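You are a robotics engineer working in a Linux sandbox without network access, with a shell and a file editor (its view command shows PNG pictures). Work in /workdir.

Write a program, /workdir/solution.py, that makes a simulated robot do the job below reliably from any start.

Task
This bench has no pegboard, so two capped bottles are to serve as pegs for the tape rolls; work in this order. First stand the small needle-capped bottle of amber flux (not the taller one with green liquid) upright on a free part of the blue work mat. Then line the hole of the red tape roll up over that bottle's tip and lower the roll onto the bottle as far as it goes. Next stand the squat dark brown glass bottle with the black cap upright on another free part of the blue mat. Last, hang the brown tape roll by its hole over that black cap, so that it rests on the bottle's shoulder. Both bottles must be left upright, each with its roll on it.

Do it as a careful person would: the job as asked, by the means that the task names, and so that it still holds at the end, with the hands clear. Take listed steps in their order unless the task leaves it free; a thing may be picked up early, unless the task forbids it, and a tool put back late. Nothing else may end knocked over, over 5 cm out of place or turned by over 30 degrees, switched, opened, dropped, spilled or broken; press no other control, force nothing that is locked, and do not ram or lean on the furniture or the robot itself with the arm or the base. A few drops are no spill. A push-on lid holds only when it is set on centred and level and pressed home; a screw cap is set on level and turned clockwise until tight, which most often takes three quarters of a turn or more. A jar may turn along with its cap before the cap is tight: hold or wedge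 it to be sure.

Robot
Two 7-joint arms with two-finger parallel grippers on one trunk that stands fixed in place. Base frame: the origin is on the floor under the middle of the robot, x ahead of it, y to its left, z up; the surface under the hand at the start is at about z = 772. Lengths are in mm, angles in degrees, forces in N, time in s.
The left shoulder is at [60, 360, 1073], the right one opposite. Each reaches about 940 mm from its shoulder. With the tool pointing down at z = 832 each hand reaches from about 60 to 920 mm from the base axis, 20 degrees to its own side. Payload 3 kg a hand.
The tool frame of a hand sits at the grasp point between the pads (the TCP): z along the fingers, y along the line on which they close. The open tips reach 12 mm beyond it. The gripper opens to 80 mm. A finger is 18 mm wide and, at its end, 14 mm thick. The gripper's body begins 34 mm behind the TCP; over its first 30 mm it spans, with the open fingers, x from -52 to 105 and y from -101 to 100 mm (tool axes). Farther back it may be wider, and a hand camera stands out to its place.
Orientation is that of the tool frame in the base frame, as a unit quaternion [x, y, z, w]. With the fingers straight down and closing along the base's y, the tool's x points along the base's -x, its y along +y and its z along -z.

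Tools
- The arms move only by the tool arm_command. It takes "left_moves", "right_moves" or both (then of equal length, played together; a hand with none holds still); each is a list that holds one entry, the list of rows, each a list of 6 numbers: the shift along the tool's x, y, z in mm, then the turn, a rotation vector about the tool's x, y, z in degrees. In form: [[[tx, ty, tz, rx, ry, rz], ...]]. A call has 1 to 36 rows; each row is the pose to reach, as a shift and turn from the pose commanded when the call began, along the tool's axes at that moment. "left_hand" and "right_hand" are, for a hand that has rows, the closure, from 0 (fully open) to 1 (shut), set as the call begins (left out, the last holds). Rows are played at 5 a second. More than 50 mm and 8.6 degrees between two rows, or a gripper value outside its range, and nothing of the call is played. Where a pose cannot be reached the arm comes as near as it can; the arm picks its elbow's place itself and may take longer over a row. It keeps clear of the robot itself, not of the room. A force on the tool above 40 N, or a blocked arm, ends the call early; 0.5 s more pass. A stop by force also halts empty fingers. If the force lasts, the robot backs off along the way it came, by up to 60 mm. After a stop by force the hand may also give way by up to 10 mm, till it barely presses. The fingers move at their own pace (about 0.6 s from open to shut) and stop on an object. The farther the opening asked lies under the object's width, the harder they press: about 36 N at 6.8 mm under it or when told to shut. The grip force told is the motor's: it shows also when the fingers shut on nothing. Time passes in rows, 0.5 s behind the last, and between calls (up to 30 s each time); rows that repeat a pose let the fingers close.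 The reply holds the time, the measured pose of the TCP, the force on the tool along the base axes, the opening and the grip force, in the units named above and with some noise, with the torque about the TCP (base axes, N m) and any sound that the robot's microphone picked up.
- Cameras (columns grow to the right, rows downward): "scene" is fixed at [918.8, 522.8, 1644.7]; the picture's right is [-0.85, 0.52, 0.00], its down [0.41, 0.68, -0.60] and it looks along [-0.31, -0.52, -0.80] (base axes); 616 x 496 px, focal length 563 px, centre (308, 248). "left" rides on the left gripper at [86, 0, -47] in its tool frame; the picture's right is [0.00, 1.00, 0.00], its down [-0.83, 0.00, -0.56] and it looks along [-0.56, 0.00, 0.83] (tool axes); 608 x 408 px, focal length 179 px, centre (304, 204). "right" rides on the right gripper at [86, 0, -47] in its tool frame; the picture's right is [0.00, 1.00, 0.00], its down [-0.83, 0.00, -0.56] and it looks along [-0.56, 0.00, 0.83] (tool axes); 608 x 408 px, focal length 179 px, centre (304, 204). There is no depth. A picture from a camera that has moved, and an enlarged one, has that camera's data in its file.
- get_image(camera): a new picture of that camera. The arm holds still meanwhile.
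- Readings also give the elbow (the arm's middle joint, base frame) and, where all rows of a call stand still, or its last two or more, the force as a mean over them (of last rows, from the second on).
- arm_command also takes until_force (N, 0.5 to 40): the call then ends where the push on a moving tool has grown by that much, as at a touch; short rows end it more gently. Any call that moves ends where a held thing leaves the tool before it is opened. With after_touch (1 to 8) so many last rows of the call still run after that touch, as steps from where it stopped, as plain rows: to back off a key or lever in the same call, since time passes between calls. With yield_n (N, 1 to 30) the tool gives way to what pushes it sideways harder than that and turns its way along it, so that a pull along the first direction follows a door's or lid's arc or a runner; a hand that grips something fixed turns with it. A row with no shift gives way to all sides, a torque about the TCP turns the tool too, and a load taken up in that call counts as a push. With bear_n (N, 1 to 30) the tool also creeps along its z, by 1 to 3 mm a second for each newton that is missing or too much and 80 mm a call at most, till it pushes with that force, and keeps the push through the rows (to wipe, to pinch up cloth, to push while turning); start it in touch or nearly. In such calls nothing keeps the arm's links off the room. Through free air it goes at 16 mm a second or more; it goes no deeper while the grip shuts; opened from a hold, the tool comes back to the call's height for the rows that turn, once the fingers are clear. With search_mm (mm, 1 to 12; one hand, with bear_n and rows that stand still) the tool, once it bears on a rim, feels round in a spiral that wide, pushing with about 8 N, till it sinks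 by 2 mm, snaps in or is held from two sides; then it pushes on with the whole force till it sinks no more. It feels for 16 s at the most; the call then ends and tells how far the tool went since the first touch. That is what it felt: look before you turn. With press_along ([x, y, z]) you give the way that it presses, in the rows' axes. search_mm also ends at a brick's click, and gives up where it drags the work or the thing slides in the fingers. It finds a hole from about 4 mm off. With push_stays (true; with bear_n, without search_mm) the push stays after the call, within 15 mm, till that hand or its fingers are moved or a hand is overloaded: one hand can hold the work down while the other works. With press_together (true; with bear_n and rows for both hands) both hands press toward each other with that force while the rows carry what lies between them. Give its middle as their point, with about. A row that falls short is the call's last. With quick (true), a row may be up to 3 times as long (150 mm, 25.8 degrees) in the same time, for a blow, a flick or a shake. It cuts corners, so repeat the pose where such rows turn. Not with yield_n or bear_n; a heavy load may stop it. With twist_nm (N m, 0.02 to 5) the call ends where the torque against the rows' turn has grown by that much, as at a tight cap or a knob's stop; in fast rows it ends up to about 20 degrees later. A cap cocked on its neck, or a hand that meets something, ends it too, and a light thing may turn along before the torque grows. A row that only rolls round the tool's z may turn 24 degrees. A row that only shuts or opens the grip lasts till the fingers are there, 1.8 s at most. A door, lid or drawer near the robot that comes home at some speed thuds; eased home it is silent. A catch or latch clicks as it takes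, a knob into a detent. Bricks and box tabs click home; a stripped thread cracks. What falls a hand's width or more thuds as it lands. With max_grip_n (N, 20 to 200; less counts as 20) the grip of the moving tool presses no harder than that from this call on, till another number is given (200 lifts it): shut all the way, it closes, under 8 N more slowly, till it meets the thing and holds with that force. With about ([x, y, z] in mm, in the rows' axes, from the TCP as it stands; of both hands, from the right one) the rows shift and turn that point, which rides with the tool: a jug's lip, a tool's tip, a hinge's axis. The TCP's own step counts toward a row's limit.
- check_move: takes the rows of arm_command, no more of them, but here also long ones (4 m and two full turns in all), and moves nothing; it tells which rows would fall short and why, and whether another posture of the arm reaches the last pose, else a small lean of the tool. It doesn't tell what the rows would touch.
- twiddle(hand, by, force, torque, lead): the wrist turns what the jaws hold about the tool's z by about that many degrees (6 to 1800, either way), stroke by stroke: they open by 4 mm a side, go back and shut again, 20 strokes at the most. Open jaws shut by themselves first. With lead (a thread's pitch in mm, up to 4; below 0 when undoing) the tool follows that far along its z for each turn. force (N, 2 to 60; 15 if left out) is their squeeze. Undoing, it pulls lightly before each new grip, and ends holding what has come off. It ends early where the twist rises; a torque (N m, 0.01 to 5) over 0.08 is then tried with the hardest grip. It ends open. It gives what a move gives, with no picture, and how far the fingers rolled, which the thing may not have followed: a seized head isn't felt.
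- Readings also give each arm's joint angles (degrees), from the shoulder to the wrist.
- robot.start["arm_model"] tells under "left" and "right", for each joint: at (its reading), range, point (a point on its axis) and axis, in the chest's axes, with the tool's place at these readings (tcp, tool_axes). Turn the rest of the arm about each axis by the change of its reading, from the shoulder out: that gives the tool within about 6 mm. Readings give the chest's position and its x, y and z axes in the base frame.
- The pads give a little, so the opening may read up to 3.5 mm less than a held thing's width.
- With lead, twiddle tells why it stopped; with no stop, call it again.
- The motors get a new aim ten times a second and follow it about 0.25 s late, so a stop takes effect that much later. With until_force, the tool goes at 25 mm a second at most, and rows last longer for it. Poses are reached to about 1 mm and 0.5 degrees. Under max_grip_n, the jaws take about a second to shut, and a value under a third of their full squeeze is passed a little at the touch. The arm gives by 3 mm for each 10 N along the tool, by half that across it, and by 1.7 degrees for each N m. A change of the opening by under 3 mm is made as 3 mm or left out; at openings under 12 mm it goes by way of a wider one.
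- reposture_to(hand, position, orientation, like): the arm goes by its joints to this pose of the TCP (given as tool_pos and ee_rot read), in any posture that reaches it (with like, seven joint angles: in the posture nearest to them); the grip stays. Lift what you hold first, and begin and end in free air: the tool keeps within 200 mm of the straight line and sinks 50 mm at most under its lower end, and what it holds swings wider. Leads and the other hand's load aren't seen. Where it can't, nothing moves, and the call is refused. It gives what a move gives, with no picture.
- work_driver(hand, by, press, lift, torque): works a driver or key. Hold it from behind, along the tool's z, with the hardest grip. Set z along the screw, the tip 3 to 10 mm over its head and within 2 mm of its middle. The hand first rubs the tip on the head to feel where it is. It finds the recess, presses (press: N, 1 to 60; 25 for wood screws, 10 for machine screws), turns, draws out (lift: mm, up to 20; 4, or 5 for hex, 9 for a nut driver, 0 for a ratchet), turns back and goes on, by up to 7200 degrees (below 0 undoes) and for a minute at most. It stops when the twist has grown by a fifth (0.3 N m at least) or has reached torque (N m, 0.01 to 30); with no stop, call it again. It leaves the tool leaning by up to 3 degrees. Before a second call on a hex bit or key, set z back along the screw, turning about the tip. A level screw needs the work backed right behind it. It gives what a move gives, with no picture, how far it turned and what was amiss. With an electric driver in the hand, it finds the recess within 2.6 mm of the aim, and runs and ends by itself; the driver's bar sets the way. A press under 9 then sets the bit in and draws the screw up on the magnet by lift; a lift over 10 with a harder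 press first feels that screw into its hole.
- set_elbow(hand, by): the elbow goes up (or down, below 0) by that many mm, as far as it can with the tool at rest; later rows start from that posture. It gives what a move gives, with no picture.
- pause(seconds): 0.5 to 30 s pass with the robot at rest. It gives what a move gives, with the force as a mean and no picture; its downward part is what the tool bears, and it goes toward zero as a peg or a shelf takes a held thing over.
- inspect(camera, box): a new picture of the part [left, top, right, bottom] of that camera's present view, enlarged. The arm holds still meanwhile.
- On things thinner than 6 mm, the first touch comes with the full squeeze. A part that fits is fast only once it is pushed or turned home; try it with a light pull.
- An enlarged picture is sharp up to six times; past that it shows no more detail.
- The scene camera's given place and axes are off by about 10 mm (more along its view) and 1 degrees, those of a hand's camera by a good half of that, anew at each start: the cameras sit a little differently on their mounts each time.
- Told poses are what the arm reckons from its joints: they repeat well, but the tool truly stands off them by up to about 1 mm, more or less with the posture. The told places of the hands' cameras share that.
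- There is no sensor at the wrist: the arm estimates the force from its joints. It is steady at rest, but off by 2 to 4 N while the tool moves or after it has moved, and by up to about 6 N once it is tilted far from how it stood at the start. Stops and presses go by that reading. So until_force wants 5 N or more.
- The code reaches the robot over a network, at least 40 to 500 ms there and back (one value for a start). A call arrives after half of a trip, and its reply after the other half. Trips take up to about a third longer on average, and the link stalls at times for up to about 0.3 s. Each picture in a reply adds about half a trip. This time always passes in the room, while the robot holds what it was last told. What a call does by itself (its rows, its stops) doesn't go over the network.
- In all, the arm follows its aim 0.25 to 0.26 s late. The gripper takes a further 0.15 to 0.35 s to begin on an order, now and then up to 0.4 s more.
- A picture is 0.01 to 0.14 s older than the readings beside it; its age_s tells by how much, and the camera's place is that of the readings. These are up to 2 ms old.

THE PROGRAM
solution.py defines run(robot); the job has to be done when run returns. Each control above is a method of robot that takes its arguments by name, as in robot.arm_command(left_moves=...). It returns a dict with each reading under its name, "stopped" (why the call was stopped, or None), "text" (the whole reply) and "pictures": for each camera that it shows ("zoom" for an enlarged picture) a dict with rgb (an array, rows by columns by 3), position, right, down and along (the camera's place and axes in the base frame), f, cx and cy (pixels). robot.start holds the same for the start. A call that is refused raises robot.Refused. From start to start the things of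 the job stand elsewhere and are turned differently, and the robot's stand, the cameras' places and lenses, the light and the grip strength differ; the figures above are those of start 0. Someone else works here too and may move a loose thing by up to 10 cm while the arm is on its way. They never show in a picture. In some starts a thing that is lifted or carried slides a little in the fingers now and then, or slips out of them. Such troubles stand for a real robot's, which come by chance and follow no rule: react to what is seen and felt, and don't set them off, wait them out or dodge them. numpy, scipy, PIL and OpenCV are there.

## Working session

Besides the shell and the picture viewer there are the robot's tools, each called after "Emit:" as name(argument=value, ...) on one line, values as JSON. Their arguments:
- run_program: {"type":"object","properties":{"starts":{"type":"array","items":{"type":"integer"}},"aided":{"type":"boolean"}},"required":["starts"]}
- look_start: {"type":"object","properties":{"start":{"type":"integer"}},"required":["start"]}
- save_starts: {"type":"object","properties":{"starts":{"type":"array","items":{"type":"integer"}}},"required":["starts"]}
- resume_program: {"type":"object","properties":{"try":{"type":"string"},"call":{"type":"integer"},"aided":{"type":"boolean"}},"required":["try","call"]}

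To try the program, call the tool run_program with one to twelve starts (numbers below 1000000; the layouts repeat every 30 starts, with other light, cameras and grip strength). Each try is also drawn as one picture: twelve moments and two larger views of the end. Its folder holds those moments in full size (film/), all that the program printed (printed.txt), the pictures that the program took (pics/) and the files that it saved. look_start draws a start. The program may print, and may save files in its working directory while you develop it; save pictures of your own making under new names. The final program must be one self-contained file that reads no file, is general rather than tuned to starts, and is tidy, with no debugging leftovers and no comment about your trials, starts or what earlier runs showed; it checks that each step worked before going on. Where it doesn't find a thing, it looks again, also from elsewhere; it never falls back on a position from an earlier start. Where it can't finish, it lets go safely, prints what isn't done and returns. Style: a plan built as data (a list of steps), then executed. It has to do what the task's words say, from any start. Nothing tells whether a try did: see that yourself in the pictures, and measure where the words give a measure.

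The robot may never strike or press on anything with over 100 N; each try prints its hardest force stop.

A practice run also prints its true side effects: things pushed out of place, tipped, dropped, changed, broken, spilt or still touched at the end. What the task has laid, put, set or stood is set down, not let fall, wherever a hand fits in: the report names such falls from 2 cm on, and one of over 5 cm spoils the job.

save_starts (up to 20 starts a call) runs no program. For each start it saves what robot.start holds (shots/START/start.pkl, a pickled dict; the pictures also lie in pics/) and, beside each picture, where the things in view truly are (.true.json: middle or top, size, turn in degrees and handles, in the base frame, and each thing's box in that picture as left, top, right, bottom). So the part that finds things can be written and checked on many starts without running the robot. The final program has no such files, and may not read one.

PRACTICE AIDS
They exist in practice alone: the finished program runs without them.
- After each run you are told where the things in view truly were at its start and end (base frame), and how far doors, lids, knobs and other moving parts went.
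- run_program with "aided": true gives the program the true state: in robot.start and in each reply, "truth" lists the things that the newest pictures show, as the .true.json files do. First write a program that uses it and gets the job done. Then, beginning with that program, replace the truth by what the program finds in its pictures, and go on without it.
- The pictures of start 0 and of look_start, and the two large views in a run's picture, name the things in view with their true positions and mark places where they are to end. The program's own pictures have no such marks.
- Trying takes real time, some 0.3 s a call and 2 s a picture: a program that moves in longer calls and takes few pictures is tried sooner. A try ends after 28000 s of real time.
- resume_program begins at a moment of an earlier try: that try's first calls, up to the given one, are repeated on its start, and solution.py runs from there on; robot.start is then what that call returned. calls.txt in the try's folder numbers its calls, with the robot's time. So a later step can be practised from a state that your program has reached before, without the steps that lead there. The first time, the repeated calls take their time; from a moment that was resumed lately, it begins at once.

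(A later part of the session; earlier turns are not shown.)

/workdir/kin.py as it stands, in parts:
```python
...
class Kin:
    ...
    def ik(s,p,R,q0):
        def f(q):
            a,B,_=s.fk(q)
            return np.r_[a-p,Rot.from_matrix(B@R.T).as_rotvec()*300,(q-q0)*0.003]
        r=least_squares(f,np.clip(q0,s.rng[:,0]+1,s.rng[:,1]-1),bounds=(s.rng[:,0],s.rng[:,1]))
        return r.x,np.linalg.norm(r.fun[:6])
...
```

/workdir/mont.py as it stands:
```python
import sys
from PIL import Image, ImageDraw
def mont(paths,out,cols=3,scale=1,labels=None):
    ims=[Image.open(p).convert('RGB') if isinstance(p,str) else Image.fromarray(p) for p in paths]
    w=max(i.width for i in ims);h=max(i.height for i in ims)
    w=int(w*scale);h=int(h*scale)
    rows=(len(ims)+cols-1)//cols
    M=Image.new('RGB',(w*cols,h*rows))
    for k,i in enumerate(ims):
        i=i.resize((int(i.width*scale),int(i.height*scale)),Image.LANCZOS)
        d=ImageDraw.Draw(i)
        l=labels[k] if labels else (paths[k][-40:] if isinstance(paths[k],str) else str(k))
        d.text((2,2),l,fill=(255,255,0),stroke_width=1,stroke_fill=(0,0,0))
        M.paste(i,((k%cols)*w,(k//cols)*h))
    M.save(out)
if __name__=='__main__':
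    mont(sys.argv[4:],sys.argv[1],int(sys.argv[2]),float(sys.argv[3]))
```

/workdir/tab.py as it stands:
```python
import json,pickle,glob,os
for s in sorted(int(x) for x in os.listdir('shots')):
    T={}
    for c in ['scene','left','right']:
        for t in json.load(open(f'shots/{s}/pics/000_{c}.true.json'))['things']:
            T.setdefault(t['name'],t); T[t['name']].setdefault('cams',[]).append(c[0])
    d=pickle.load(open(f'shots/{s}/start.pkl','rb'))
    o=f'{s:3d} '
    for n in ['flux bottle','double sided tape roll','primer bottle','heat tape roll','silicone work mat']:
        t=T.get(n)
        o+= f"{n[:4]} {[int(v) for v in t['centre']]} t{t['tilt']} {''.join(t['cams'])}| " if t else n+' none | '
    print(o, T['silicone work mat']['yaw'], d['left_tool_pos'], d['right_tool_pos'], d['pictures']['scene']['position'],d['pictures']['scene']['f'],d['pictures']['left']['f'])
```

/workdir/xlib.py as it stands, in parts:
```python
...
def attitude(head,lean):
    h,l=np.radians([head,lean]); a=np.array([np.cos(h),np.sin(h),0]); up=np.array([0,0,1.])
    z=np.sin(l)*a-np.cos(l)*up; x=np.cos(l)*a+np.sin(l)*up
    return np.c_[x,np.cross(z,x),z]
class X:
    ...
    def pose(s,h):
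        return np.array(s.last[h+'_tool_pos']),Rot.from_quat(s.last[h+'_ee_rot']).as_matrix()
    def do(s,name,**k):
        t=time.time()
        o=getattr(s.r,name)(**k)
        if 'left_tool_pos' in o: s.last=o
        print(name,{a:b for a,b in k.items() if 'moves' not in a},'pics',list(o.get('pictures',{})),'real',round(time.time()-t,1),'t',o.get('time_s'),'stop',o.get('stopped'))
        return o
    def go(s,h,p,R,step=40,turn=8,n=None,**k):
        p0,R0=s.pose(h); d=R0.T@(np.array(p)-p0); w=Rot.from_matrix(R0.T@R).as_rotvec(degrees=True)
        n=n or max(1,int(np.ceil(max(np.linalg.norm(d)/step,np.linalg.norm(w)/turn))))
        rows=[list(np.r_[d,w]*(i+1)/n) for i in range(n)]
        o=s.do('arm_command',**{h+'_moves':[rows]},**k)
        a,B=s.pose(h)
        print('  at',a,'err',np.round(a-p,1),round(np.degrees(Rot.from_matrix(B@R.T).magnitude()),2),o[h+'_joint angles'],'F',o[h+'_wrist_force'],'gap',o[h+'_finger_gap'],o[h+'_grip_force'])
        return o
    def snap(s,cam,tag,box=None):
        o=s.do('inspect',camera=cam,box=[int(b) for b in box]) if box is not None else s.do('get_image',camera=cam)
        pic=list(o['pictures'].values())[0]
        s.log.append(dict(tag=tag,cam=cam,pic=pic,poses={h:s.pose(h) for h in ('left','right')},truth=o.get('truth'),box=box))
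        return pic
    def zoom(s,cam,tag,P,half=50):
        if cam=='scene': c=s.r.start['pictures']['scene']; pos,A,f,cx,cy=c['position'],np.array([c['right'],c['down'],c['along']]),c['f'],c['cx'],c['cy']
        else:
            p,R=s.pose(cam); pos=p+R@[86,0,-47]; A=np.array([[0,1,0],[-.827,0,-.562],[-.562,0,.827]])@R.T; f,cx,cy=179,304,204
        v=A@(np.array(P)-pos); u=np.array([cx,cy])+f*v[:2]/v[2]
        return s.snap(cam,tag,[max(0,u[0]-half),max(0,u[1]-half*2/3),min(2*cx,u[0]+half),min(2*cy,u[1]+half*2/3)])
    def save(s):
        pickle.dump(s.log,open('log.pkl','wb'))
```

View /workdir/v/a.png

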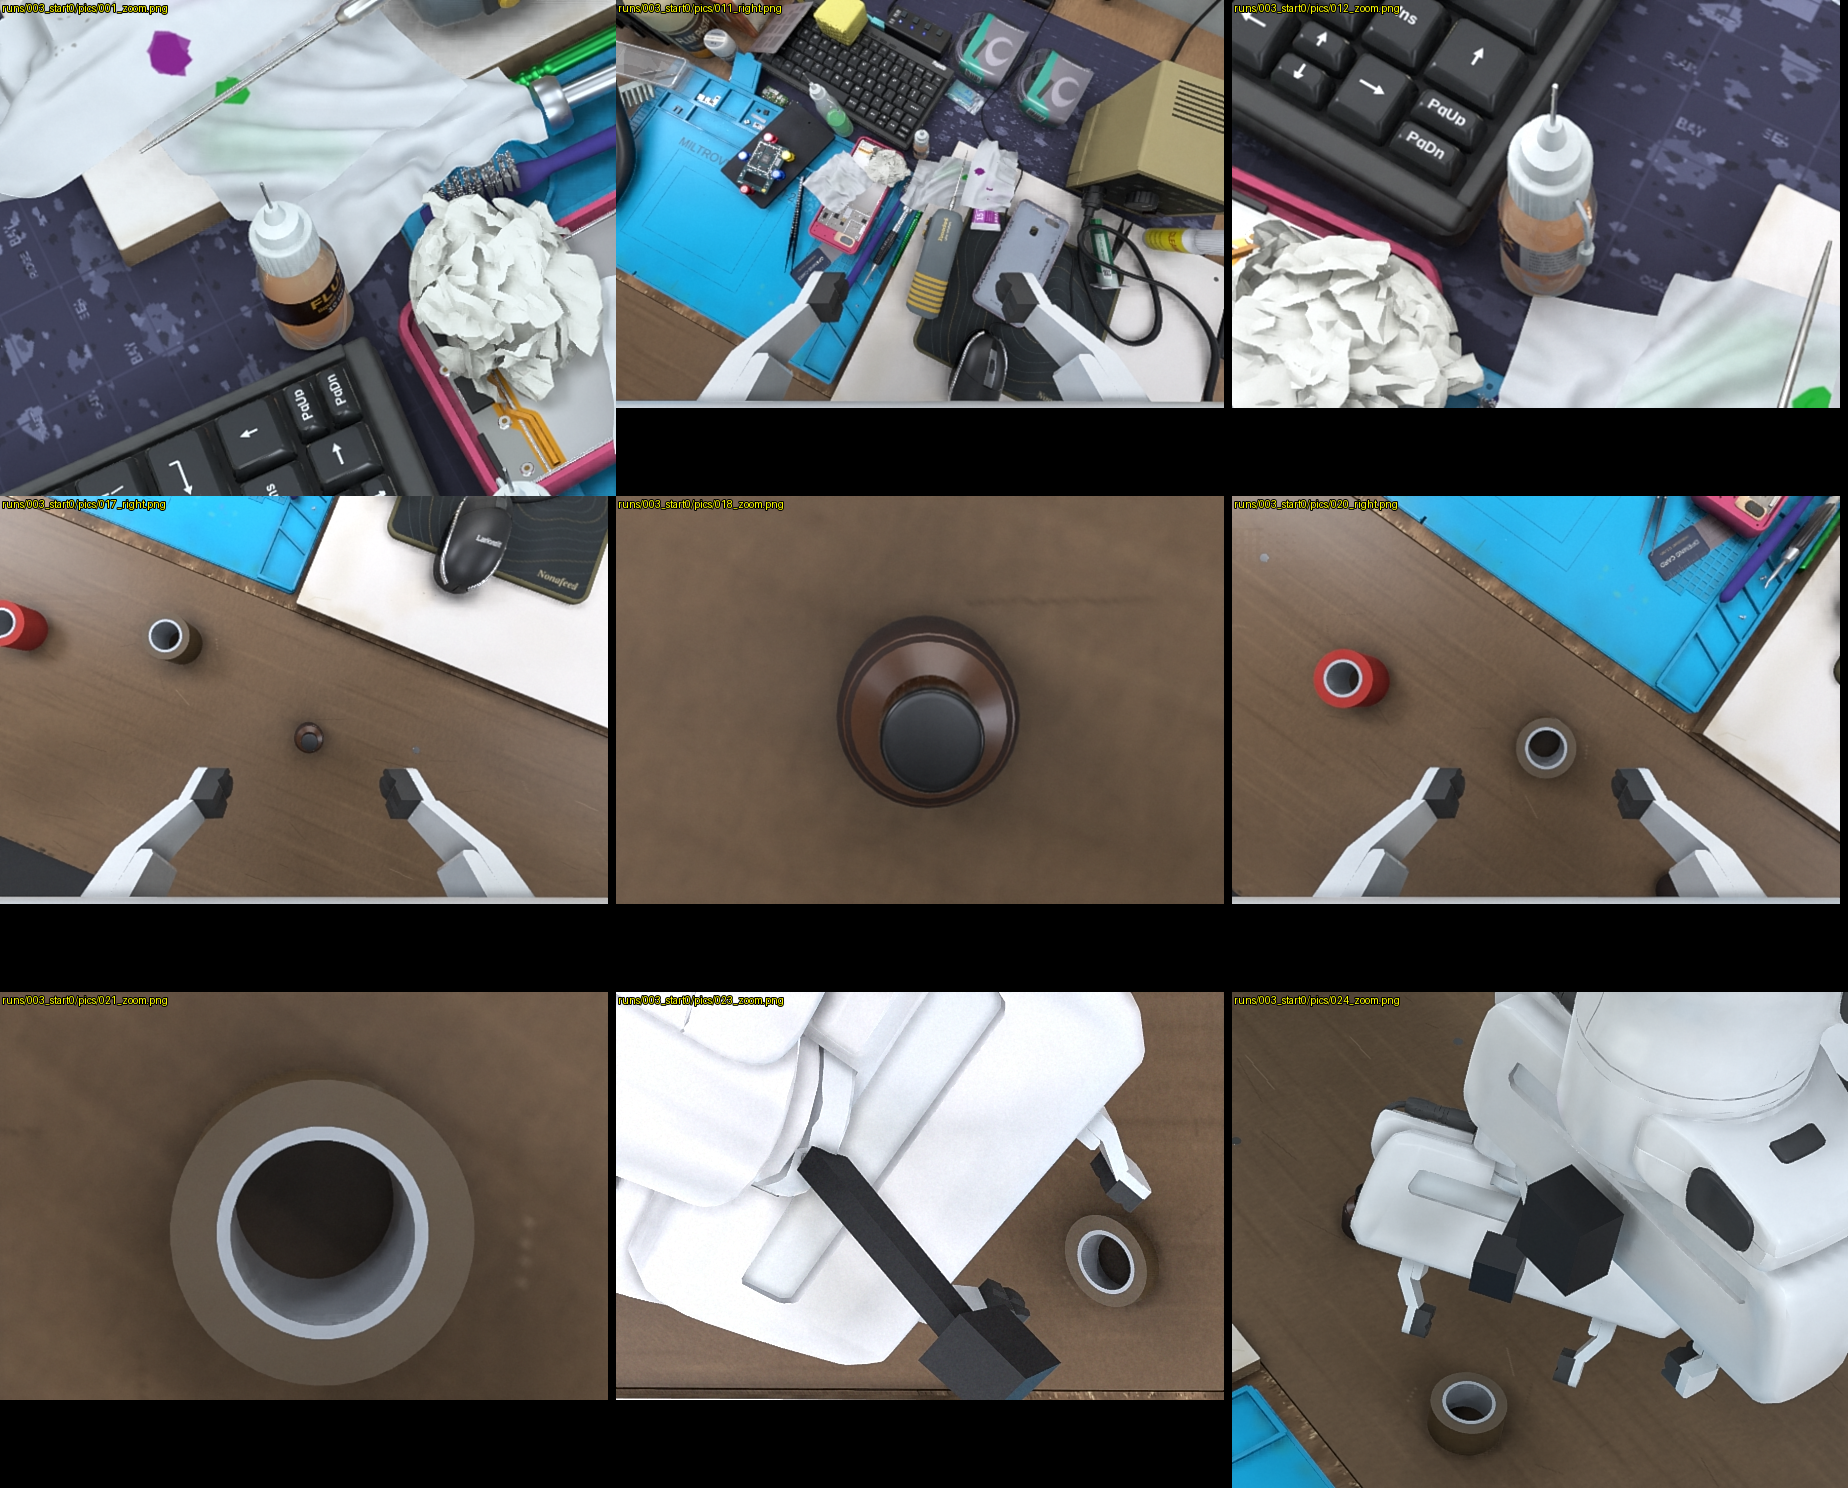

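```bash
cd /workdir
python3 - <<'E'
s=open('/workdir/kin.py').read().split("if __name__")[0]
open('/workdir/kin0.py','w').write(s)
E
cat > e2.py <<'E'
def run(robot):
    x=X(robot); h='right'; K=Kin(robot.start,h)
    T={t['name']:t for t in robot.start['truth']}
    def look(tag,P=None,half=50):
        if P is None: x.snap(h,tag)
        else: x.zoom(h,tag,P,half)
        for t in x.log[-1]['truth']:
            T[t['name']]=t
            if t['name'] in ('flux bottle','primer bottle','heat tape roll','double sided tape roll'): print('     ',t['name'],t['centre'],t['tilt'],t['foot_top_z'])
    c=lambda n:np.array(T[n]['centre'])
    def head(P): d=P-K.pt[0]; return np.degrees(np.arctan2(d[1],d[0]))
    def A(P,l): return attitude(head(P),l)
    def repost(p,R):
        q,e=K.ik(np.array(p),R,np.array([head(np.array(p)),20,0,110,0,30,-180.]))
        o=x.do('reposture_to',hand=h,position=list(map(float,p)),orientation=list(Rot.from_matrix(R).as_quat()),like=list(q)); print(q,e,o['right_joint angles'])
    x.go('left',[400,520,1150],attitude(180,0))
    P=np.array([600,-50,1020.]); repost(P,A(P,35))
    look('survey')
    F=c('flux bottle'); R=A(F,45); a=np.array([np.cos(np.radians(head(F))),np.sin(np.radians(head(F))),0]); U=np.array([0,0,1.])
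    G=np.r_[F[:2],809]-3*a
    x.go(h,G-40*a+70*U,R,right_hand=0.5)
    look('flux hover'); look('flux hover z',F+15*U)
    x.go(h,G-20*a+20*U,R,step=20)
    look('flux near z',F+15*U)
    x.go(h,G,R,step=10)
    look('flux at z',F+15*U,70)
    x.zoom('scene','scene at',G,60)
    x.go(h,G,R,n=7,right_hand=1,max_grip_n=20)
    look('flux held',F+15*U,70)
    x.go(h,G+55*U,R,step=15)
    look('flux lifted',F+70*U,70)
    my=c('silicone work mat')[1]
    S1=np.array([610,my+50,763.]);S2=np.array([610,my-70,763.])
    R=A(S1,45); a=np.array([np.cos(np.radians(head(S1))),np.sin(np.radians(head(S1))),0])
    G=S1+47*U-3*a
    x.go(h,G+55*U,R,step=25)
    look('flux carried',S1+90*U,70)
    x.go(h,G+10*U,R,step=15)
    x.go(h,G-6*U,R,step=2,until_force=5); print(x.last['text'])
    x.zoom('scene','scene put',S1+30*U,50)
    x.go(h,*x.pose(h),n=4,right_hand=0.4)
    x.go(h,G-20*a+60*U,R,step=20)
    look('flux stood',S1+30*U)
    x.go(h,G-100*a+0*U+30*U,A(S1,45),step=20)
    look('flux side',S1+30*U)
    x.go(h,G-100*a+100*U,A(S1,45),step=20,right_hand=0)
    def carry(name,zg,lean,S,zhov,zend,gap,tag):
        P=c(name); R=A(P,lean); G=np.r_[P[:2],zg]
        x.go(h,G+110*U,R)
        x.go(h,G+50*U-20*R[:,2],R,right_hand=1-gap/80)
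        look(tag+' hover',P,60)
        G=np.r_[c(name)[:2],zg]
        x.go(h,G,R,step=15)
        x.go(h,G,R,n=7,right_hand=1,max_grip_n=20)
        look(tag+' held',P+8*U,70)
        x.go(h,np.r_[G[:2],zhov],R,step=15)
        R=A(S,lean); a=np.array([np.cos(np.radians(head(S))),np.sin(np.radians(head(S))),0])
        x.go(h,np.r_[S[:2],zhov]-45*a,R,step=25)
        look(tag+' before'); look(tag+' before z',S+40*U,90)
        x.go(h,np.r_[S[:2],zhov],R,step=15)
        look(tag+' over',np.r_[S[:2],zhov],70)
        x.go(h,np.r_[S[:2],zend],R,step=4,until_force=6); print(x.last['text'])
        look(tag+' down',x.pose(h)[0],70)
        x.zoom('scene','scene '+tag,S+30*U,50)
        x.go(h,*x.pose(h),n=4,right_hand=1-gap/80)
        x.go(h,x.pose(h)[0]+90*U-20*a,R,step=15)
        look(tag+' done',S+20*U)
    carry('double sided tape roll',777,38,np.r_[c('flux bottle')[:2],763],860,775,80,'red')
    carry('primer bottle',779,38,S2,815,777,65,'primer')
    carry('heat tape roll',778,38,np.r_[c('primer bottle')[:2],763],835,790,80,'brown')
    x.zoom('scene','end1',S1+30*U,50);x.zoom('scene','end2',S2+30*U,50)
    x.save()
E
cat kin0.py xlib.py e2.py > solution.py
```

```text
(no output)
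```

Emit:
run_program(starts=[0], aided=true)

```text
start 0: the program crashed; ended at 85 s after 74 calls; force stops 0; side effects: tape is still touched; picture: runs/004_start0/film.png
truly, at the start (base frame, mm): flux bottle middle [882.0, 10.0, 786.0], turned -115.0 degrees; silicone work mat middle [700.0, 200.0, 763.0], turned -90.0 degrees; double sided tape roll middle [401.0, 240.0, 769.0], turned 140.0 degrees; primer bottle middle [410.0, -100.0, 775.0], turned -90.0 degrees; heat tape roll middle [452.0, 72.0, 772.0], turned 85.0 degrees; computer mouse middle [655.0, -177.0, 792.0], turned 4.0 degrees; left mouse button middle [682.0, -189.0, 797.0], slid to -0.0 (shut 0.0, open 1.0); right mouse button middle [680.0, -163.0, 797.0], slid to -0.0 (shut 0.0, open 1.0); bottle cap middle [410.0, -100.0, 790.0], turned -90.0 degrees; mouse pad middle [748.0, -204.0, 774.0], turned -89.0 degrees; magnet pin middle [722.0, 197.0, 776.0], turned -86.0 degrees; glue remover middle [754.0, -74.0, 788.0], turned 9.0 degrees; tweezer leg middle [713.0, 124.0, 767.0], turned to -0.0 degrees (shut 0.0, open 5.0); tweezers middle [709.0, 117.0, 767.0], turned -159.0 degrees; phone back cover middle [803.0, -177.0, 781.0], turned -94.0 degrees; opening card middle [680.0, 66.0, 764.0], turned -20.0 degrees
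truly, at the end (base frame, mm): flux bottle middle [610.0, 249.0, 787.0], turned -94.0 degrees; silicone work mat middle [700.0, 200.0, 763.0], turned -90.0 degrees; double sided tape roll middle [611.0, 248.0, 802.0], turned 123.0 degrees; primer bottle middle [410.0, -100.0, 775.0], turned -90.0 degrees; heat tape roll middle [428.0, 5.0, 830.0], turned 81.0 degrees; bottle cap middle [410.0, -100.0, 790.0], turned -90.0 degrees; opening card middle [680.0, 66.0, 764.0], turned -20.0 degrees; computer mouse middle [655.0, -177.0, 792.0], turned 4.0 degrees; needle cap middle [610.0, 246.0, 814.0], turned -94.0 degrees; right mouse button middle [680.0, -163.0, 797.0], slid to -0.0 (shut 0.0, open 1.0); tweezer leg middle [713.0, 124.0, 767.0], turned to -0.0 degrees (shut 0.0, open 5.0); toothbrush middle [746.0, 9.0, 772.0], turned -4.0 degrees; left mouse button middle [682.0, -189.0, 797.0], slid to -0.0 (shut 0.0, open 1.0); tweezers middle [709.0, 117.0, 767.0], turned -159.0 degrees; precision screwdriver middle [740.0, -9.0, 772.0], turned -4.0 degrees; glue remover middle [754.0, -74.0, 788.0], turned 9.0 degrees
truly, parts that move: left mouse button slides from 0 (shut) to 1 (open) mm: -0 at the start, -0 to -0 on the way, -0 at the end; right mouse button slides from 0 (shut) to 1 (open) mm: -0 at the start, -0 to -0 on the way, -0 at the end; tweezer leg turns from 0 (shut) to 5 (open) degrees: -0 at the start, -0 to -0 on the way, -0 at the end; remover rod turns from 0 (shut) to 360 (open) degrees: 0 at the start, 0 to 0 on the way, 0 at the end; pgdn key slides from 0 (shut) to 2 (open) mm: -0 at the start, -0 to -0 on the way, -0 at the end; pgup key slides from 0 (shut) to 2 (open) mm: -0 at the start, -0 to -0 on the way, -0 at the end; right key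 slides from 0 (shut) to 2 (open) mm: -0 at the start, -0 to -0 on the way, -0 at the end; rshift key slides from 0 (shut) to 2 (open) mm: -0 at the start, -0 to -0 on the way, -0 at the end
7.1 17.9
arm_command {} pics [] real 1.8 t 83.6 stop None
  at [429.3  12.6 836.1] err [ 55.4 139.4   1.1] 7.8 [48.6, 26.0, -3.2, 149.0, -0.3, -32.9, -177.9] F [1.3, 0.9, -1.1] gap 47.1 17.2
get_image {'camera': 'right'} pics ['right'] real 0.5 t None stop None
      flux bottle [610.0, 249.0, 787.0] 0 [763.0, 812.0]
      double sided tape roll [611.0, 248.0, 802.0] 10 [788.0, 816.0]
      primer bottle [410.0, -100.0, 775.0] 0 [760.0, 790.0]
      heat tape roll [429.0, 12.0, 830.0] 1 [818.0, 842.0]
inspect {'camera': 'right', 'box': [318, 361, 498, 408]} pics ['zoom'] real 0.6 t None stop None
      flux bottle [610.0, 249.0, 787.0] 0 [763.0, 812.0]
      double sided tape roll [611.0, 248.0, 802.0] 10 [788.0, 816.0]
      primer bottle [410.0, -100.0, 775.0] 0 [760.0, 790.0]
      heat tape roll [429.0, 12.0, 830.0] 1 [818.0, 842.0]
arm_command {} pics [] real 1.4 t 84.7 stop None
  at [428.1   4.7 836.5] err [ 18.1 104.7   1.5] 7.38 [48.5, 25.3, -3.5, 150.1, -0.2, -32.7, -177.9] F [1.2, 2.4, -0.7] gap 47.1 17.3
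Traceback (most recent call last):
  File "solution.py", line 134, in run
    carry('heat tape roll',778,38,np.r_[c('primer bottle')[:2],763],835,790,80,'brown')
    ~~~~~^^^^^^^^^^^^^^^^^^^^^^^^^^^^^^^^^^^^^^^^^^^^^^^^^^^^^^^^^^^^^^^^^^^^^^^^^^^^^^
  File "solution.py", line 125, in carry
    look(tag+' over',np.r_[S[:2],zhov],70)
    ~~~~^^^^^^^^^^^^^^^^^^^^^^^^^^^^^^^^^^
  File "solution.py", line 70, in look
    else: x.zoom(h,tag,P,half)
          ~~~~~~^^^^^^^^^^^^^^
  File "solution.py", line 62, in zoom
    return s.snap(cam,tag,[max(0,u[0]-half),max(0,u[1]-half*2/3),min(2*cx,u[0]+half),min(2*cy,u[1]+half*2/3)])
           ~~~~~~^^^^^^^^^^^^^^^^^^^^^^^^^^^^^^^^^^^^^^^^^^^^^^^^^^^^^^^^^^^^^^^^^^^^^^^^^^^^^^^^^^^^^^^^^^^^^
  File "solution.py", line 53, in snap
    o=s.do('inspect',camera=cam,box=[int(b) for b in box]) if box is not None else s.do('get_image',camera=cam)
      ~~~~^^^^^^^^^^^^^^^^^^^^^^^^^^^^^^^^^^^^^^^^^^^^^^^^
  File "solution.py", line 40, in do
    o=getattr(s.r,name)(**k)
Refused: 434 is not a number from 0 to 408
```

```bash
cd /workdir; grep -v -E '^(left_|chest|right_e|right_j|right_t|right_f|right_g|time_s|get_image|inspect)' runs/004_start0/printed.txt | awk '!(/^      / && seen[$0]++)' | cut -c1-170 | sed 's/pics \[\] real [0-9.]* //; s/arm_command//' | head -130
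```

```text
 {} t 2.5 stop None
  at [ 399.9  520.  1150.1] err [-0.1  0.   0.1] 0.2 [-4.8, -34.8, -16.7, 138.8, -9.7, 75.2, -16.0] F [0.3, -0.6, -1.2] gap 80.1 0.0
reposture_to {'hand': 'right', 'position': [600.0, -50.0, 1020.0], 'orientation': [np.float64(0.9215522455930613), np.float64(0.24559617421059685), np.float64(0.290564306
[ 2.98636830e+01  6.79069040e+00 -3.14682974e-03  1.32625381e+02
 -2.37576339e-02  5.58085402e+00 -1.79987674e+02] 0.0001130354426213179 [26.9, 6.8, 2.6, 132.6, -2.6, 5.8, -177.7]
      flux bottle [882.0, 10.0, 786.0] 0 [762.0, 811.0]
      double sided tape roll [401.0, 240.0, 769.0] 0 [760.0, 778.0]
      primer bottle [410.0, -100.0, 775.0] 0 [760.0, 790.0]
      heat tape roll [452.0, 72.0, 772.0] 0 [760.0, 784.0]
 {'right_hand': 0.5} t 10.5 stop None
  at [843.1  -6.2 880.4] err [0.3 1.4 1.4] 0.48 [23.3, 58.8, 1.2, 74.0, -1.9, 2.3, -179.2] F [-1.0, -0.9, -2.5] gap 40.0 0.0
 {} t 12.2 stop None
  at [861.5   0.9 829. ] err [0.5 0.3 0. ] 0.38 [23.6, 70.5, 0.7, 60.4, -2.9, 3.8, -177.8] F [0.2, -1.2, -2.3] gap 40.0 0.0
 {} t 13.6 stop None
  at [879.5   8.4 809.1] err [ 0.2 -0.4  0.1] 0.16 [23.4, 81.6, 1.5, 42.2, -3.1, 11.1, -178.3] F [-0.4, -0.5, -1.9] gap 40.0 0.0
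 {'right_hand': 1, 'max_grip_n': 20} t 17.4 stop None
  at [879.    9.2 810.7] err [-0.3  0.4  1.7] 0.37 [23.5, 81.2, 1.4, 42.8, -3.2, 10.6, -178.2] F [-0.8, 0.6, 0.7] gap 16.9 17.1
      flux bottle [882.0, 11.0, 787.0] 0 [762.0, 811.0]
 {} t 19.1 stop None
  at [879.4   8.5 861.7] err [ 0.1 -0.3 -2.3] 0.54 [22.9, 71.8, 2.0, 52.2, -4.3, 11.6, -177.5] F [-0.6, -0.4, -2.6] gap 16.9 17.6
      flux bottle [882.0, 10.0, 838.0] 1 [813.0, 862.0]
 {} t 23.0 stop None
  at [607.9 248.6 864.5] err [-0.1  0.8 -0.5] 0.08 [47.7, 53.7, -0.3, 87.0, -4.0, -5.8, -176.2] F [-0.1, 0.0, -1.2] gap 16.9 17.5
      flux bottle [610.0, 251.0, 840.0] 0 [816.0, 865.0]
 {} t 24.4 stop None
  at [608.3 247.4 819.5] err [ 0.3 -0.4 -0.5] 0.19 [47.8, 59.5, -0.8, 83.8, -5.0, -8.4, -175.0] F [0.6, 1.5, 0.0] gap 16.9 17.3
 {'until_force': 5} t 26.5 stop stopped in row 7 (right hand): the force on the tool changed by as much as was asked; the commanded pose now l
  at [608.4 247.3 811.9] err [ 0.4 -0.5  7.9] 0.18 [47.8, 60.6, -0.8, 83.0, -5.4, -8.6, -174.6] F [0.0, 0.5, 0.6] gap 16.9 17.9
right_wrist_force: [0.0, 0.5, 0.6]
right joints allow a turn about the tool's z of: [360.0, -90.0]
stopped in row 7 (right hand): the force on the tool changed by as much as was asked; the commanded pose now lies on the row's line, as far along as the tool got
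 {'right_hand': 0.4} t 28.4 stop None
  at [608.4 247.3 811.9] err [0. 0. 0.] 0.0 [47.8, 60.6, -0.8, 83.0, -5.4, -8.7, -174.6] F [0.2, 0.6, 0.2] gap 47.8 0.0
 {} t 29.9 stop None
  at [594.3 232.4 870.2] err [-0.3 -0.5  0.2] 0.18 [47.8, 49.8, -1.1, 93.6, -7.1, -8.5, -173.0] F [0.9, 0.4, -2.2] gap 47.8 0.1
      flux bottle [610.0, 250.0, 787.0] 0 [763.0, 812.0]
 {} t 31.6 stop None
  at [542.1 173.5 840.3] err [ 1.1 -0.   0.3] 0.46 [49.7, 44.3, -3.7, 111.8, -7.8, -21.5, -171.6] F [1.1, 1.4, -0.4] gap 47.8 0.0
 {'right_hand': 0} t 33.4 stop None
  at [540.9 173.7 909.2] err [-0.1  0.2 -0.8] 0.31 [49.8, 34.8, -3.9, 115.3, -9.7, -15.3, -169.7] F [0.9, 0.1, -1.6] gap 79.8 0.1
 {} t 34.8 stop None
  at [400.7 239.9 887.3] err [-0.3 -0.1  0.3] 0.27 [60.9, 32.4, -2.9, 119.0, -13.3, -9.6, -167.6] F [1.0, 1.0, 0.2] gap 79.8 0.2
 {'right_hand': 0.0} t 36.3 stop None
  at [394.2 229.1 841.9] err [-0.7 -0.2 -0.9] 0.28 [62.4, 37.5, -4.8, 119.7, -13.7, -15.4, -166.5] F [-0.1, 0.4, 0.4] gap 79.8 0.0
 {} t 38.0 stop None
  at [401.5 239.9 777.8] err [ 0.5 -0.1  0.8] 0.23 [63.3, 48.3, -6.0, 112.3, -13.6, -19.0, -165.2] F [-0.5, 1.0, -0.5] gap 79.8 0.0
 {'right_hand': 1, 'max_grip_n': 20} t 41.9 stop None
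  at [401.2 240.  777.6] err [0.2 0.  0.6] 0.36 [64.1, 48.3, -6.7, 112.4, -12.9, -18.9, -164.9] F [0.8, 1.8, 1.6] gap 46.8 17.5
 {} t 43.9 stop None
  at [401.  239.3 858.9] err [ 0.  -0.7 -1.1] 0.28 [62.5, 36.4, -5.3, 117.7, -16.6, -12.6, -163.6] F [1.1, 0.3, -1.6] gap 46.8 17.3
 {} t 46.1 stop None
  at [579.3 217.7 860. ] err [-0.6  1.1  0. ] 0.2 [44.6, 46.8, 1.9, 96.6, -14.2, -1.4, -168.1] F [-1.0, 0.0, -0.9] gap 46.8 17.6
      double sided tape roll [579.0, 218.0, 851.0] 0 [842.0, 860.0]
      double sided tape roll [579.0, 218.0, 852.0] 0 [842.0, 861.0]
 {} t 47.8 stop None
  at [609.9 249.7 860.1] err [-0.1 -0.3  0.1] 0.29 [43.6, 53.7, 3.9, 83.4, -14.5, 5.1, -169.2] F [2.3, -0.4, -1.1] gap 46.8 17.1
      double sided tape roll [609.0, 251.0, 852.0] 0 [843.0, 861.0]
 {'until_force': 6} t 50.9 stop stopped in row 11 (right hand): the force on the tool changed by as much as was asked; the commanded pose now 
  at [610.1 249.8 824.2] err [ 0.1 -0.2 49.2] 0.32 [44.2, 58.2, 3.0, 80.8, -15.5, 3.0, -168.1] F [1.2, 0.6, -1.2] gap 46.8 17.8
right_wrist_force: [1.2, 0.6, -1.2]
right joints allow a turn about the tool's z of: [340.0, -70.0]
stopped in row 11 (right hand): the force on the tool changed by as much as was asked; the commanded pose now lies on the row's line, as far along as the tool got
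      flux bottle [610.0, 250.0, 788.0] 1 [763.0, 812.0]
      double sided tape roll [610.0, 250.0, 816.0] 0 [807.0, 825.0]
 {'right_hand': 0.0} t 53.1 stop None
  at [610.2 249.8 824.3] err [0.1 0.  0.1] 0.0 [44.2, 58.2, 3.0, 80.8, -15.5, 3.0, -168.1] F [1.2, 0.5, -1.0] gap 79.8 0.1
 {} t 55.1 stop None
  at [597.2 234.9 914.4] err [ 0.4 -0.   0.1] 0.2 [41.1, 44.4, 6.3, 91.5, -17.3, 6.4, -167.3] F [1.2, 0.0, -1.6] gap 79.8 0.1
      flux bottle [610.0, 249.0, 787.0] 0 [763.0, 812.0]
      double sided tape roll [611.0, 248.0, 802.0] 9 [788.0, 816.0]
 {} t 57.9 stop None
  at [408.6 -98.8 890.9] err [-1.4  1.2  1.9] 0.26 [61.2, 8.3, -26.1, 167.4, -7.0, -33.1, -172.6] F [1.0, 1.7, -1.0] gap 79.8 0.1
 {'right_hand': 0.1875} t 59.2 stop None
  at [408.7 -99.  890.7] err [ 8.6  8.3 45.9] 0.42 [61.4, 8.1, -26.1, 167.3, -6.6, -32.4, -173.0] F [1.7, 1.5, -0.9] gap 65.0 0.1
 {} t 60.4 stop None
  at [409.2 -99.2 884.8] err [ -0.8   0.8 105.8] 0.93 [39.5, 8.5, -2.7, 167.0, -0.1, -32.6, -179.5] F [-0.3, 1.1, -0.4] gap 65.0 0.0
 {'right_hand': 1, 'max_grip_n': 20} t 61.7 stop None
  at [409.9 -98.5 879.5] err [-1.000e-01  1.500e+00  1.005e+02] 1.22 [39.8, 9.8, -2.8, 166.4, 0.2, -33.0, -179.6] F [-0.5, 0.6, -1.3] gap 41.9 0.1
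 {} t 62.7 stop None
  at [410.7 -98.6 874.4] err [ 0.7  1.4 59.4] 1.83 [39.4, 10.7, -2.7, 166.0, -0.5, -32.9, -179.1] F [-0.4, 0.0, -1.4] gap 16.9 0.0
 {} t 65.5 stop None
  at [577.5 100.4 815.1] err [1.1 0.3 0.1] 0.41 [42.5, 42.7, -1.5, 115.1, -2.9, -15.6, -176.6] F [0.6, -0.3, -1.0] gap 0.0 0.0
 {} t 67.1 stop None
  at [609.1 130.2 815.5] err [-0.9  0.2  0.5] 0.27 [41.4, 47.3, -0.4, 105.0, -4.4, -10.2, -176.1] F [0.3, -0.6, 0.2] gap 0.0 0.0
 {'until_force': 6} t 69.9 stop None
  at [609.9 129.7 778. ] err [-0.1 -0.3  1. ] 0.2 [41.6, 52.7, -0.9, 102.0, -5.2, -12.7, -175.2] F [-0.5, 0.0, 1.4] gap 0.0 0.0
right_wrist_force: [-0.5, 0.0, 1.4]
right joints allow a turn about the tool's z of: [360.0, -110.0]
 {'right_hand': 0.1875} t 72.2 stop None
  at [610.2 129.5 778. ] err [ 0.3 -0.2  0. ] 0.43 [42.2, 52.7, -1.5, 102.0, -4.8, -13.0, -174.8] F [-0.9, 0.9, 3.0] gap 64.5 0.0
 {} t 74.2 stop None
  at [595.3 116.7 866.6] err [ 0.   0.5 -1.4] 0.16 [41.2, 38.3, -0.8, 112.4, -7.7, -8.9, -172.8] F [-0.6, -0.5, -2.4] gap 64.5 0.2
      double sided tape roll [611.0, 248.0, 802.0] 10 [788.0, 816.0]
 {} t 75.9 stop None
  at [452.2  70.4 887.9] err [ 0.2 -1.6 -0.1] 0.43 [53.5, 21.4, -7.6, 141.2, -8.0, -20.9, -172.1] F [0.8, 1.2, -1.6] gap 64.5 0.1
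 {'right_hand': 0.0} t 77.0 stop None
  at [443.2  63.5 844.3] err [-0.5  0.6  0.5] 0.34 [51.2, 27.7, -4.5, 141.1, -5.0, -26.5, -174.7] F [-0.2, 1.1, -1.0] gap 79.6 0.2
 {} t 78.7 stop None
  at [452.   71.5 777.4] err [ 0.  -0.5 -0.6] 0.45 [51.5, 40.2, -5.0, 134.1, -5.2, -32.0, -173.7] F [0.1, 0.6, 0.7] gap 79.6 0.0
 {'right_hand': 1, 'max_grip_n': 20} t 80.8 stop None
  at [451.2  73.1 778.5] err [-0.8  1.1  0.5] 0.26 [51.1, 40.4, -4.0, 134.1, -3.5, -32.7, -175.4] F [1.3, 0.9, 0.2] gap 47.1 17.6
      heat tape roll [451.0, 73.0, 772.0] 0 [760.0, 784.0]
 {} t 82.3 stop None
  at [452.9  71.4 834.7] err [ 0.9 -0.6 -0.3] 0.51 [51.8, 30.5, -5.1, 138.4, -4.2, -27.2, -174.7] F [-0.1, 1.2, -1.7] gap 47.1 17.9
 {} t 83.6 stop None
  at [429.3  12.6 836.1] err [ 55.4 139.4   1.1] 7.8 [48.6, 26.0, -3.2, 149.0, -0.3, -32.9, -177.9] F [1.3, 0.9, -1.1] gap 47.1 17.2
      heat tape roll [429.0, 12.0, 830.0] 1 [818.0, 842.0]
 {} t 84.7 stop None
  at [428.1   4.7 836.5] err [ 18.1 104.7   1.5] 7.38 [48.5, 25.3, -3.5, 150.1, -0.2, -32.7, -177.9] F [1.2, 2.4, -0.7] gap 47.1 17.3
Traceback (most recent call last):
  File "solution.py", line 134, in run
    carry('heat tape roll',778,38,np.r_[c('primer bottle')[:2],763],835,790,80,'brown')
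    ~~~~~^^^^^^^^^^^^^^^^^^^^^^^^^^^^^^^^^^^^^^^^^^^^^^^^^^^^^^^^^^^^^^^^^^^^^^^^^^^^^^
  File "solution.py", line 125, in carry
    look(tag+' over',np.r_[S[:2],zhov],70)
    ~~~~^^^^^^^^^^^^^^^^^^^^^^^^^^^^^^^^^^
  File "solution.py", line 70, in look
    else: x.zoom(h,tag,P,half)
          ~~~~~~^^^^^^^^^^^^^^
  File "solution.py", line 62, in zoom
    return s.snap(cam,tag,[max(0,u[0]-half),max(0,u[1]-half*2/3),min(2*cx,u[0]+half),min(2*cy,u[1]+half*2/3)])
           ~~~~~~^^^^^^^^^^^^^^^^^^^^^^^^^^^^^^^^^^^^^^^^^^^^^^^^^^^^^^^^^^^^^^^^^^^^^^^^^^^^^^^^^^^^^^^^^^^^^
  File "solution.py", line 53, in snap
    o=s.do('inspect',camera=cam,box=[int(b) for b in box]) if box is not None else s.do('get_image',camera=cam)
      ~~~~^^^^^^^^^^^^^^^^^^^^^^^^^^^^^^^^^^^^^^^^^^^^^^^^
  File "solution.py", line 40, in do
```

```bash
cd /workdir; R=runs/004_start0/pics; python3 mont.py v/a.png 4 0.8 $(ls $R/*zoom.png | head -16)
```

```text
(no output)
```

View /workdir/v/a.png

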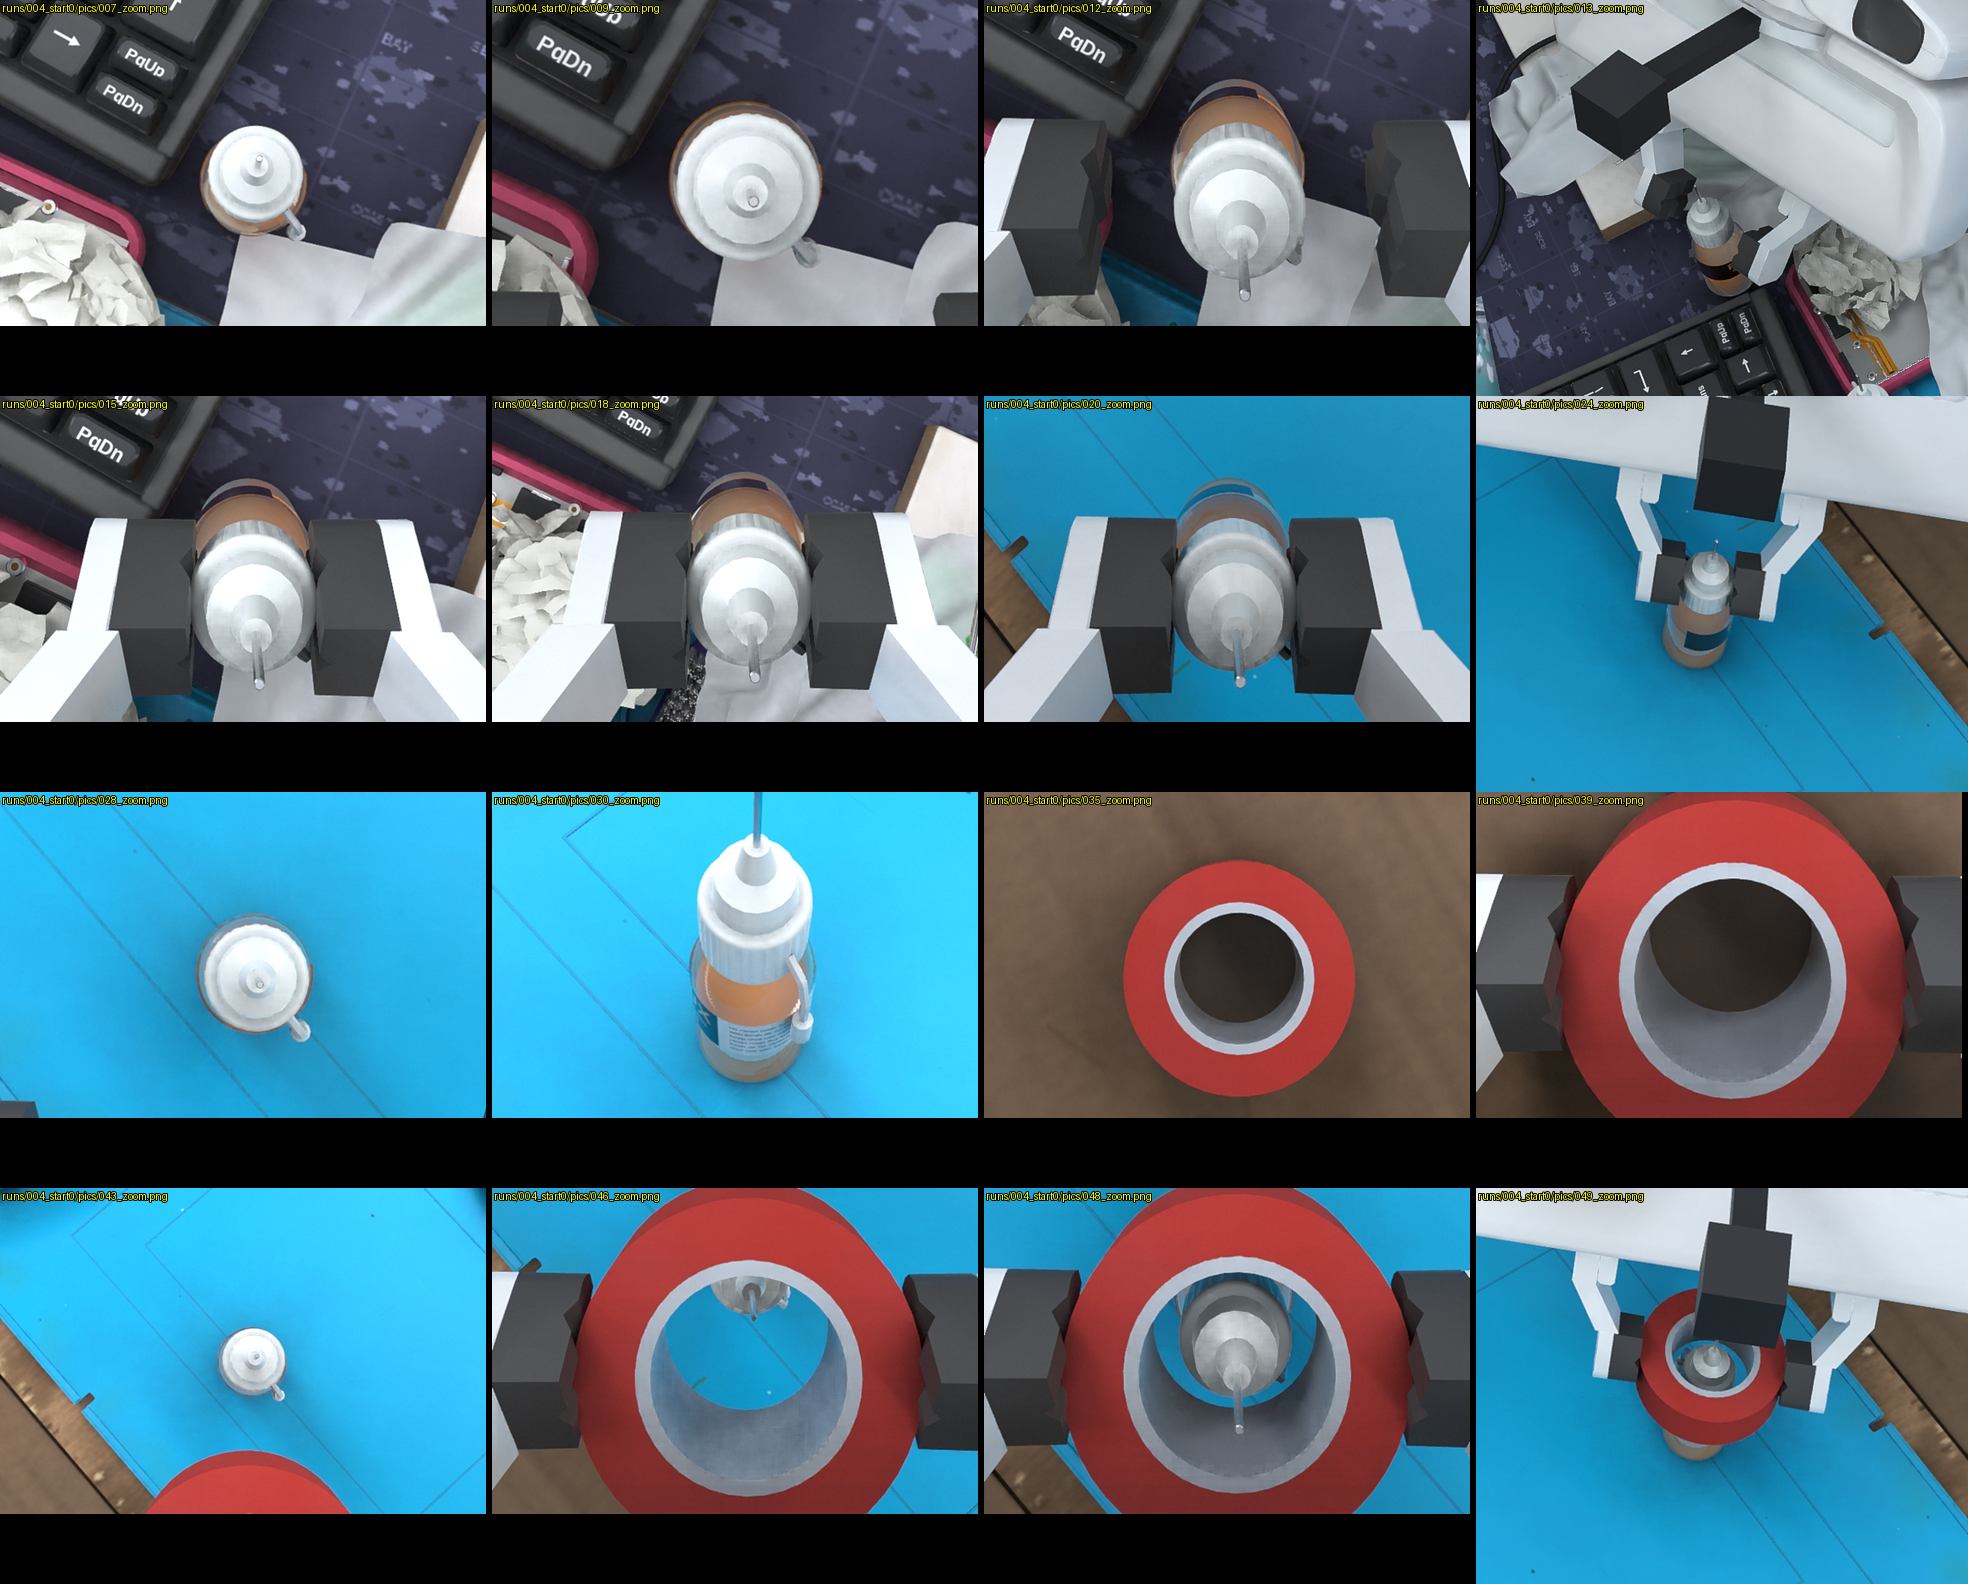

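```bash
cd /workdir; ls runs/004_start0/pics | grep -c true; grep -l "needle cap" shots/*/pics/*.true.json | head -3; python3 - <<'E'
import json,glob
seen={}
for f in glob.glob('shots/*/pics/*.true.json'):
    s=int(f.split('/')[1])
    T=json.load(open(f))['things']
    m=[t for t in T if t['name']=='silicone work mat']
    if not m: continue
    for t in T:
        if 'size' in t and 'roll' not in t['name']:
            seen.setdefault((t['name'],t['centre'][0],t['centre'][1]-m[0]['centre'][1]+200),t)
for k,t in sorted(seen.items()): print(k,t['size'],t['foot_top_z'],t['yaw'])
E
R=runs/004_start0/pics; ls $R/*zoom.png | sed -n '17,19p'; python3 mont.py v/a.png 3 1 $R/{028,030}_zoom.png $(ls $R/*zoom.png | sed -n '17p')
```

```text
0
shots/2/pics/000_left.true.json
shots/2/pics/000_right.true.json
shots/2/pics/000_scene.true.json
('antenna board', 809.0, 248.0) [18.0, 8.0, 2.0] [763.0, 765.0] -86.0
('board holder plate', 786.0, 193.0) [87.0, 146.0, 4.0] [767.0, 771.0] -105.0
('board holder plate', 787.0, 193.0) [87.0, 146.0, 4.0] [767.0, 771.0] -105.0
('bottle cap', 410.0, -100.0) [17.0, 17.0, 13.0] [784.0, 797.0] -90.0
('bottle cap', 912.0, -337.0) [27.0, 27.0, 24.0] [820.0, 844.0] -130.0
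('cleaner bottle', 912.0, -337.0) [30.0, 30.0, 56.0] [772.0, 828.0] -130.0
('computer mouse', 655.0, -177.0) [98.0, 53.0, 34.0] [775.0, 809.0] 4.0
('flux bottle', 882.0, 10.0) [22.0, 22.0, 49.0] [762.0, 811.0] -115.0
('glue remover', 754.0, -74.0) [130.0, 41.0, 28.0] [772.0, 804.0] 9.0
('glue tube', 854.0, -105.0) [20.0, 41.0, 74.0] [771.0, 799.0] 164.0
('magnet pin', 722.0, 197.0) [13.0, 13.0, 10.0] [771.0, 782.0] -86.0
('magnet pin', 759.0, 171.0) [13.0, 13.0, 10.0] [771.0, 782.0] -86.0
('magnet pin', 761.0, 225.0) [13.0, 13.0, 10.0] [771.0, 782.0] -86.0
('magnet pin', 788.0, 173.0) [13.0, 13.0, 10.0] [771.0, 782.0] -86.0
('magnet pin', 799.0, 209.0) [13.0, 13.0, 10.0] [771.0, 782.0] -86.0
('mouse pad', 748.0, -204.0) [223.0, 206.0, 3.0] [772.0, 775.0] -89.0
('needle cap', 864.0, 127.0) [27.0, 17.0, 52.0] [811.0, 863.0] -90.0
('opening card', 680.0, 66.0) [84.0, 30.0, 1.0] [764.0, 765.0] -20.0
('phone back cover', 803.0, -177.0) [74.0, 154.0, 5.0] [778.0, 783.0] -94.0
('phone mainboard', 761.0, 198.0) [46.0, 70.0, 2.0] [775.0, 777.0] -86.0
('plastic case', 903.0, 513.0) [138.0, 102.0, 8.0] [905.0, 913.0] -81.0
('precision screwdriver', 740.0, -9.0) [120.0, 16.0, 16.0] [764.0, 780.0] -4.0
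('precision screwdriver', 740.0, -8.0) [120.0, 16.0, 16.0] [764.0, 780.0] -3.0
('primer bottle', 410.0, -100.0) [31.0, 31.0, 30.0] [760.0, 790.0] -90.0
('silicone work mat', 700.0, 200.0) [450.0, 300.0, 7.0] [760.0, 767.0] -90.0
('slim screwdriver', 785.0, -29.0) [135.0, 7.0, 7.0] [760.0, 767.0] 0.0
('slim screwdriver', 786.0, -29.0) [135.0, 7.0, 7.0] [760.0, 767.0] 0.0
('solder mask syringe', 860.0, -268.0) [87.0, 36.0, 17.0] [772.0, 795.0] 28.0
('toothbrush', 746.0, 9.0) [197.0, 11.0, 12.0] [766.0, 779.0] -4.0
('tweezers', 709.0, 117.0) [135.0, 6.0, 5.0] [762.0, 773.0] -159.0
('tweezers', 709.0, 118.0) [135.0, 6.0, 5.0] [762.0, 773.0] -159.0
('tweezers', 893.0, -291.0) [70.0, 9.0, 5.0] [772.0, 778.0] -4.0
runs/004_start0/pics/053_zoom.png
runs/004_start0/pics/057_zoom.png
runs/004_start0/pics/060_zoom.png
```

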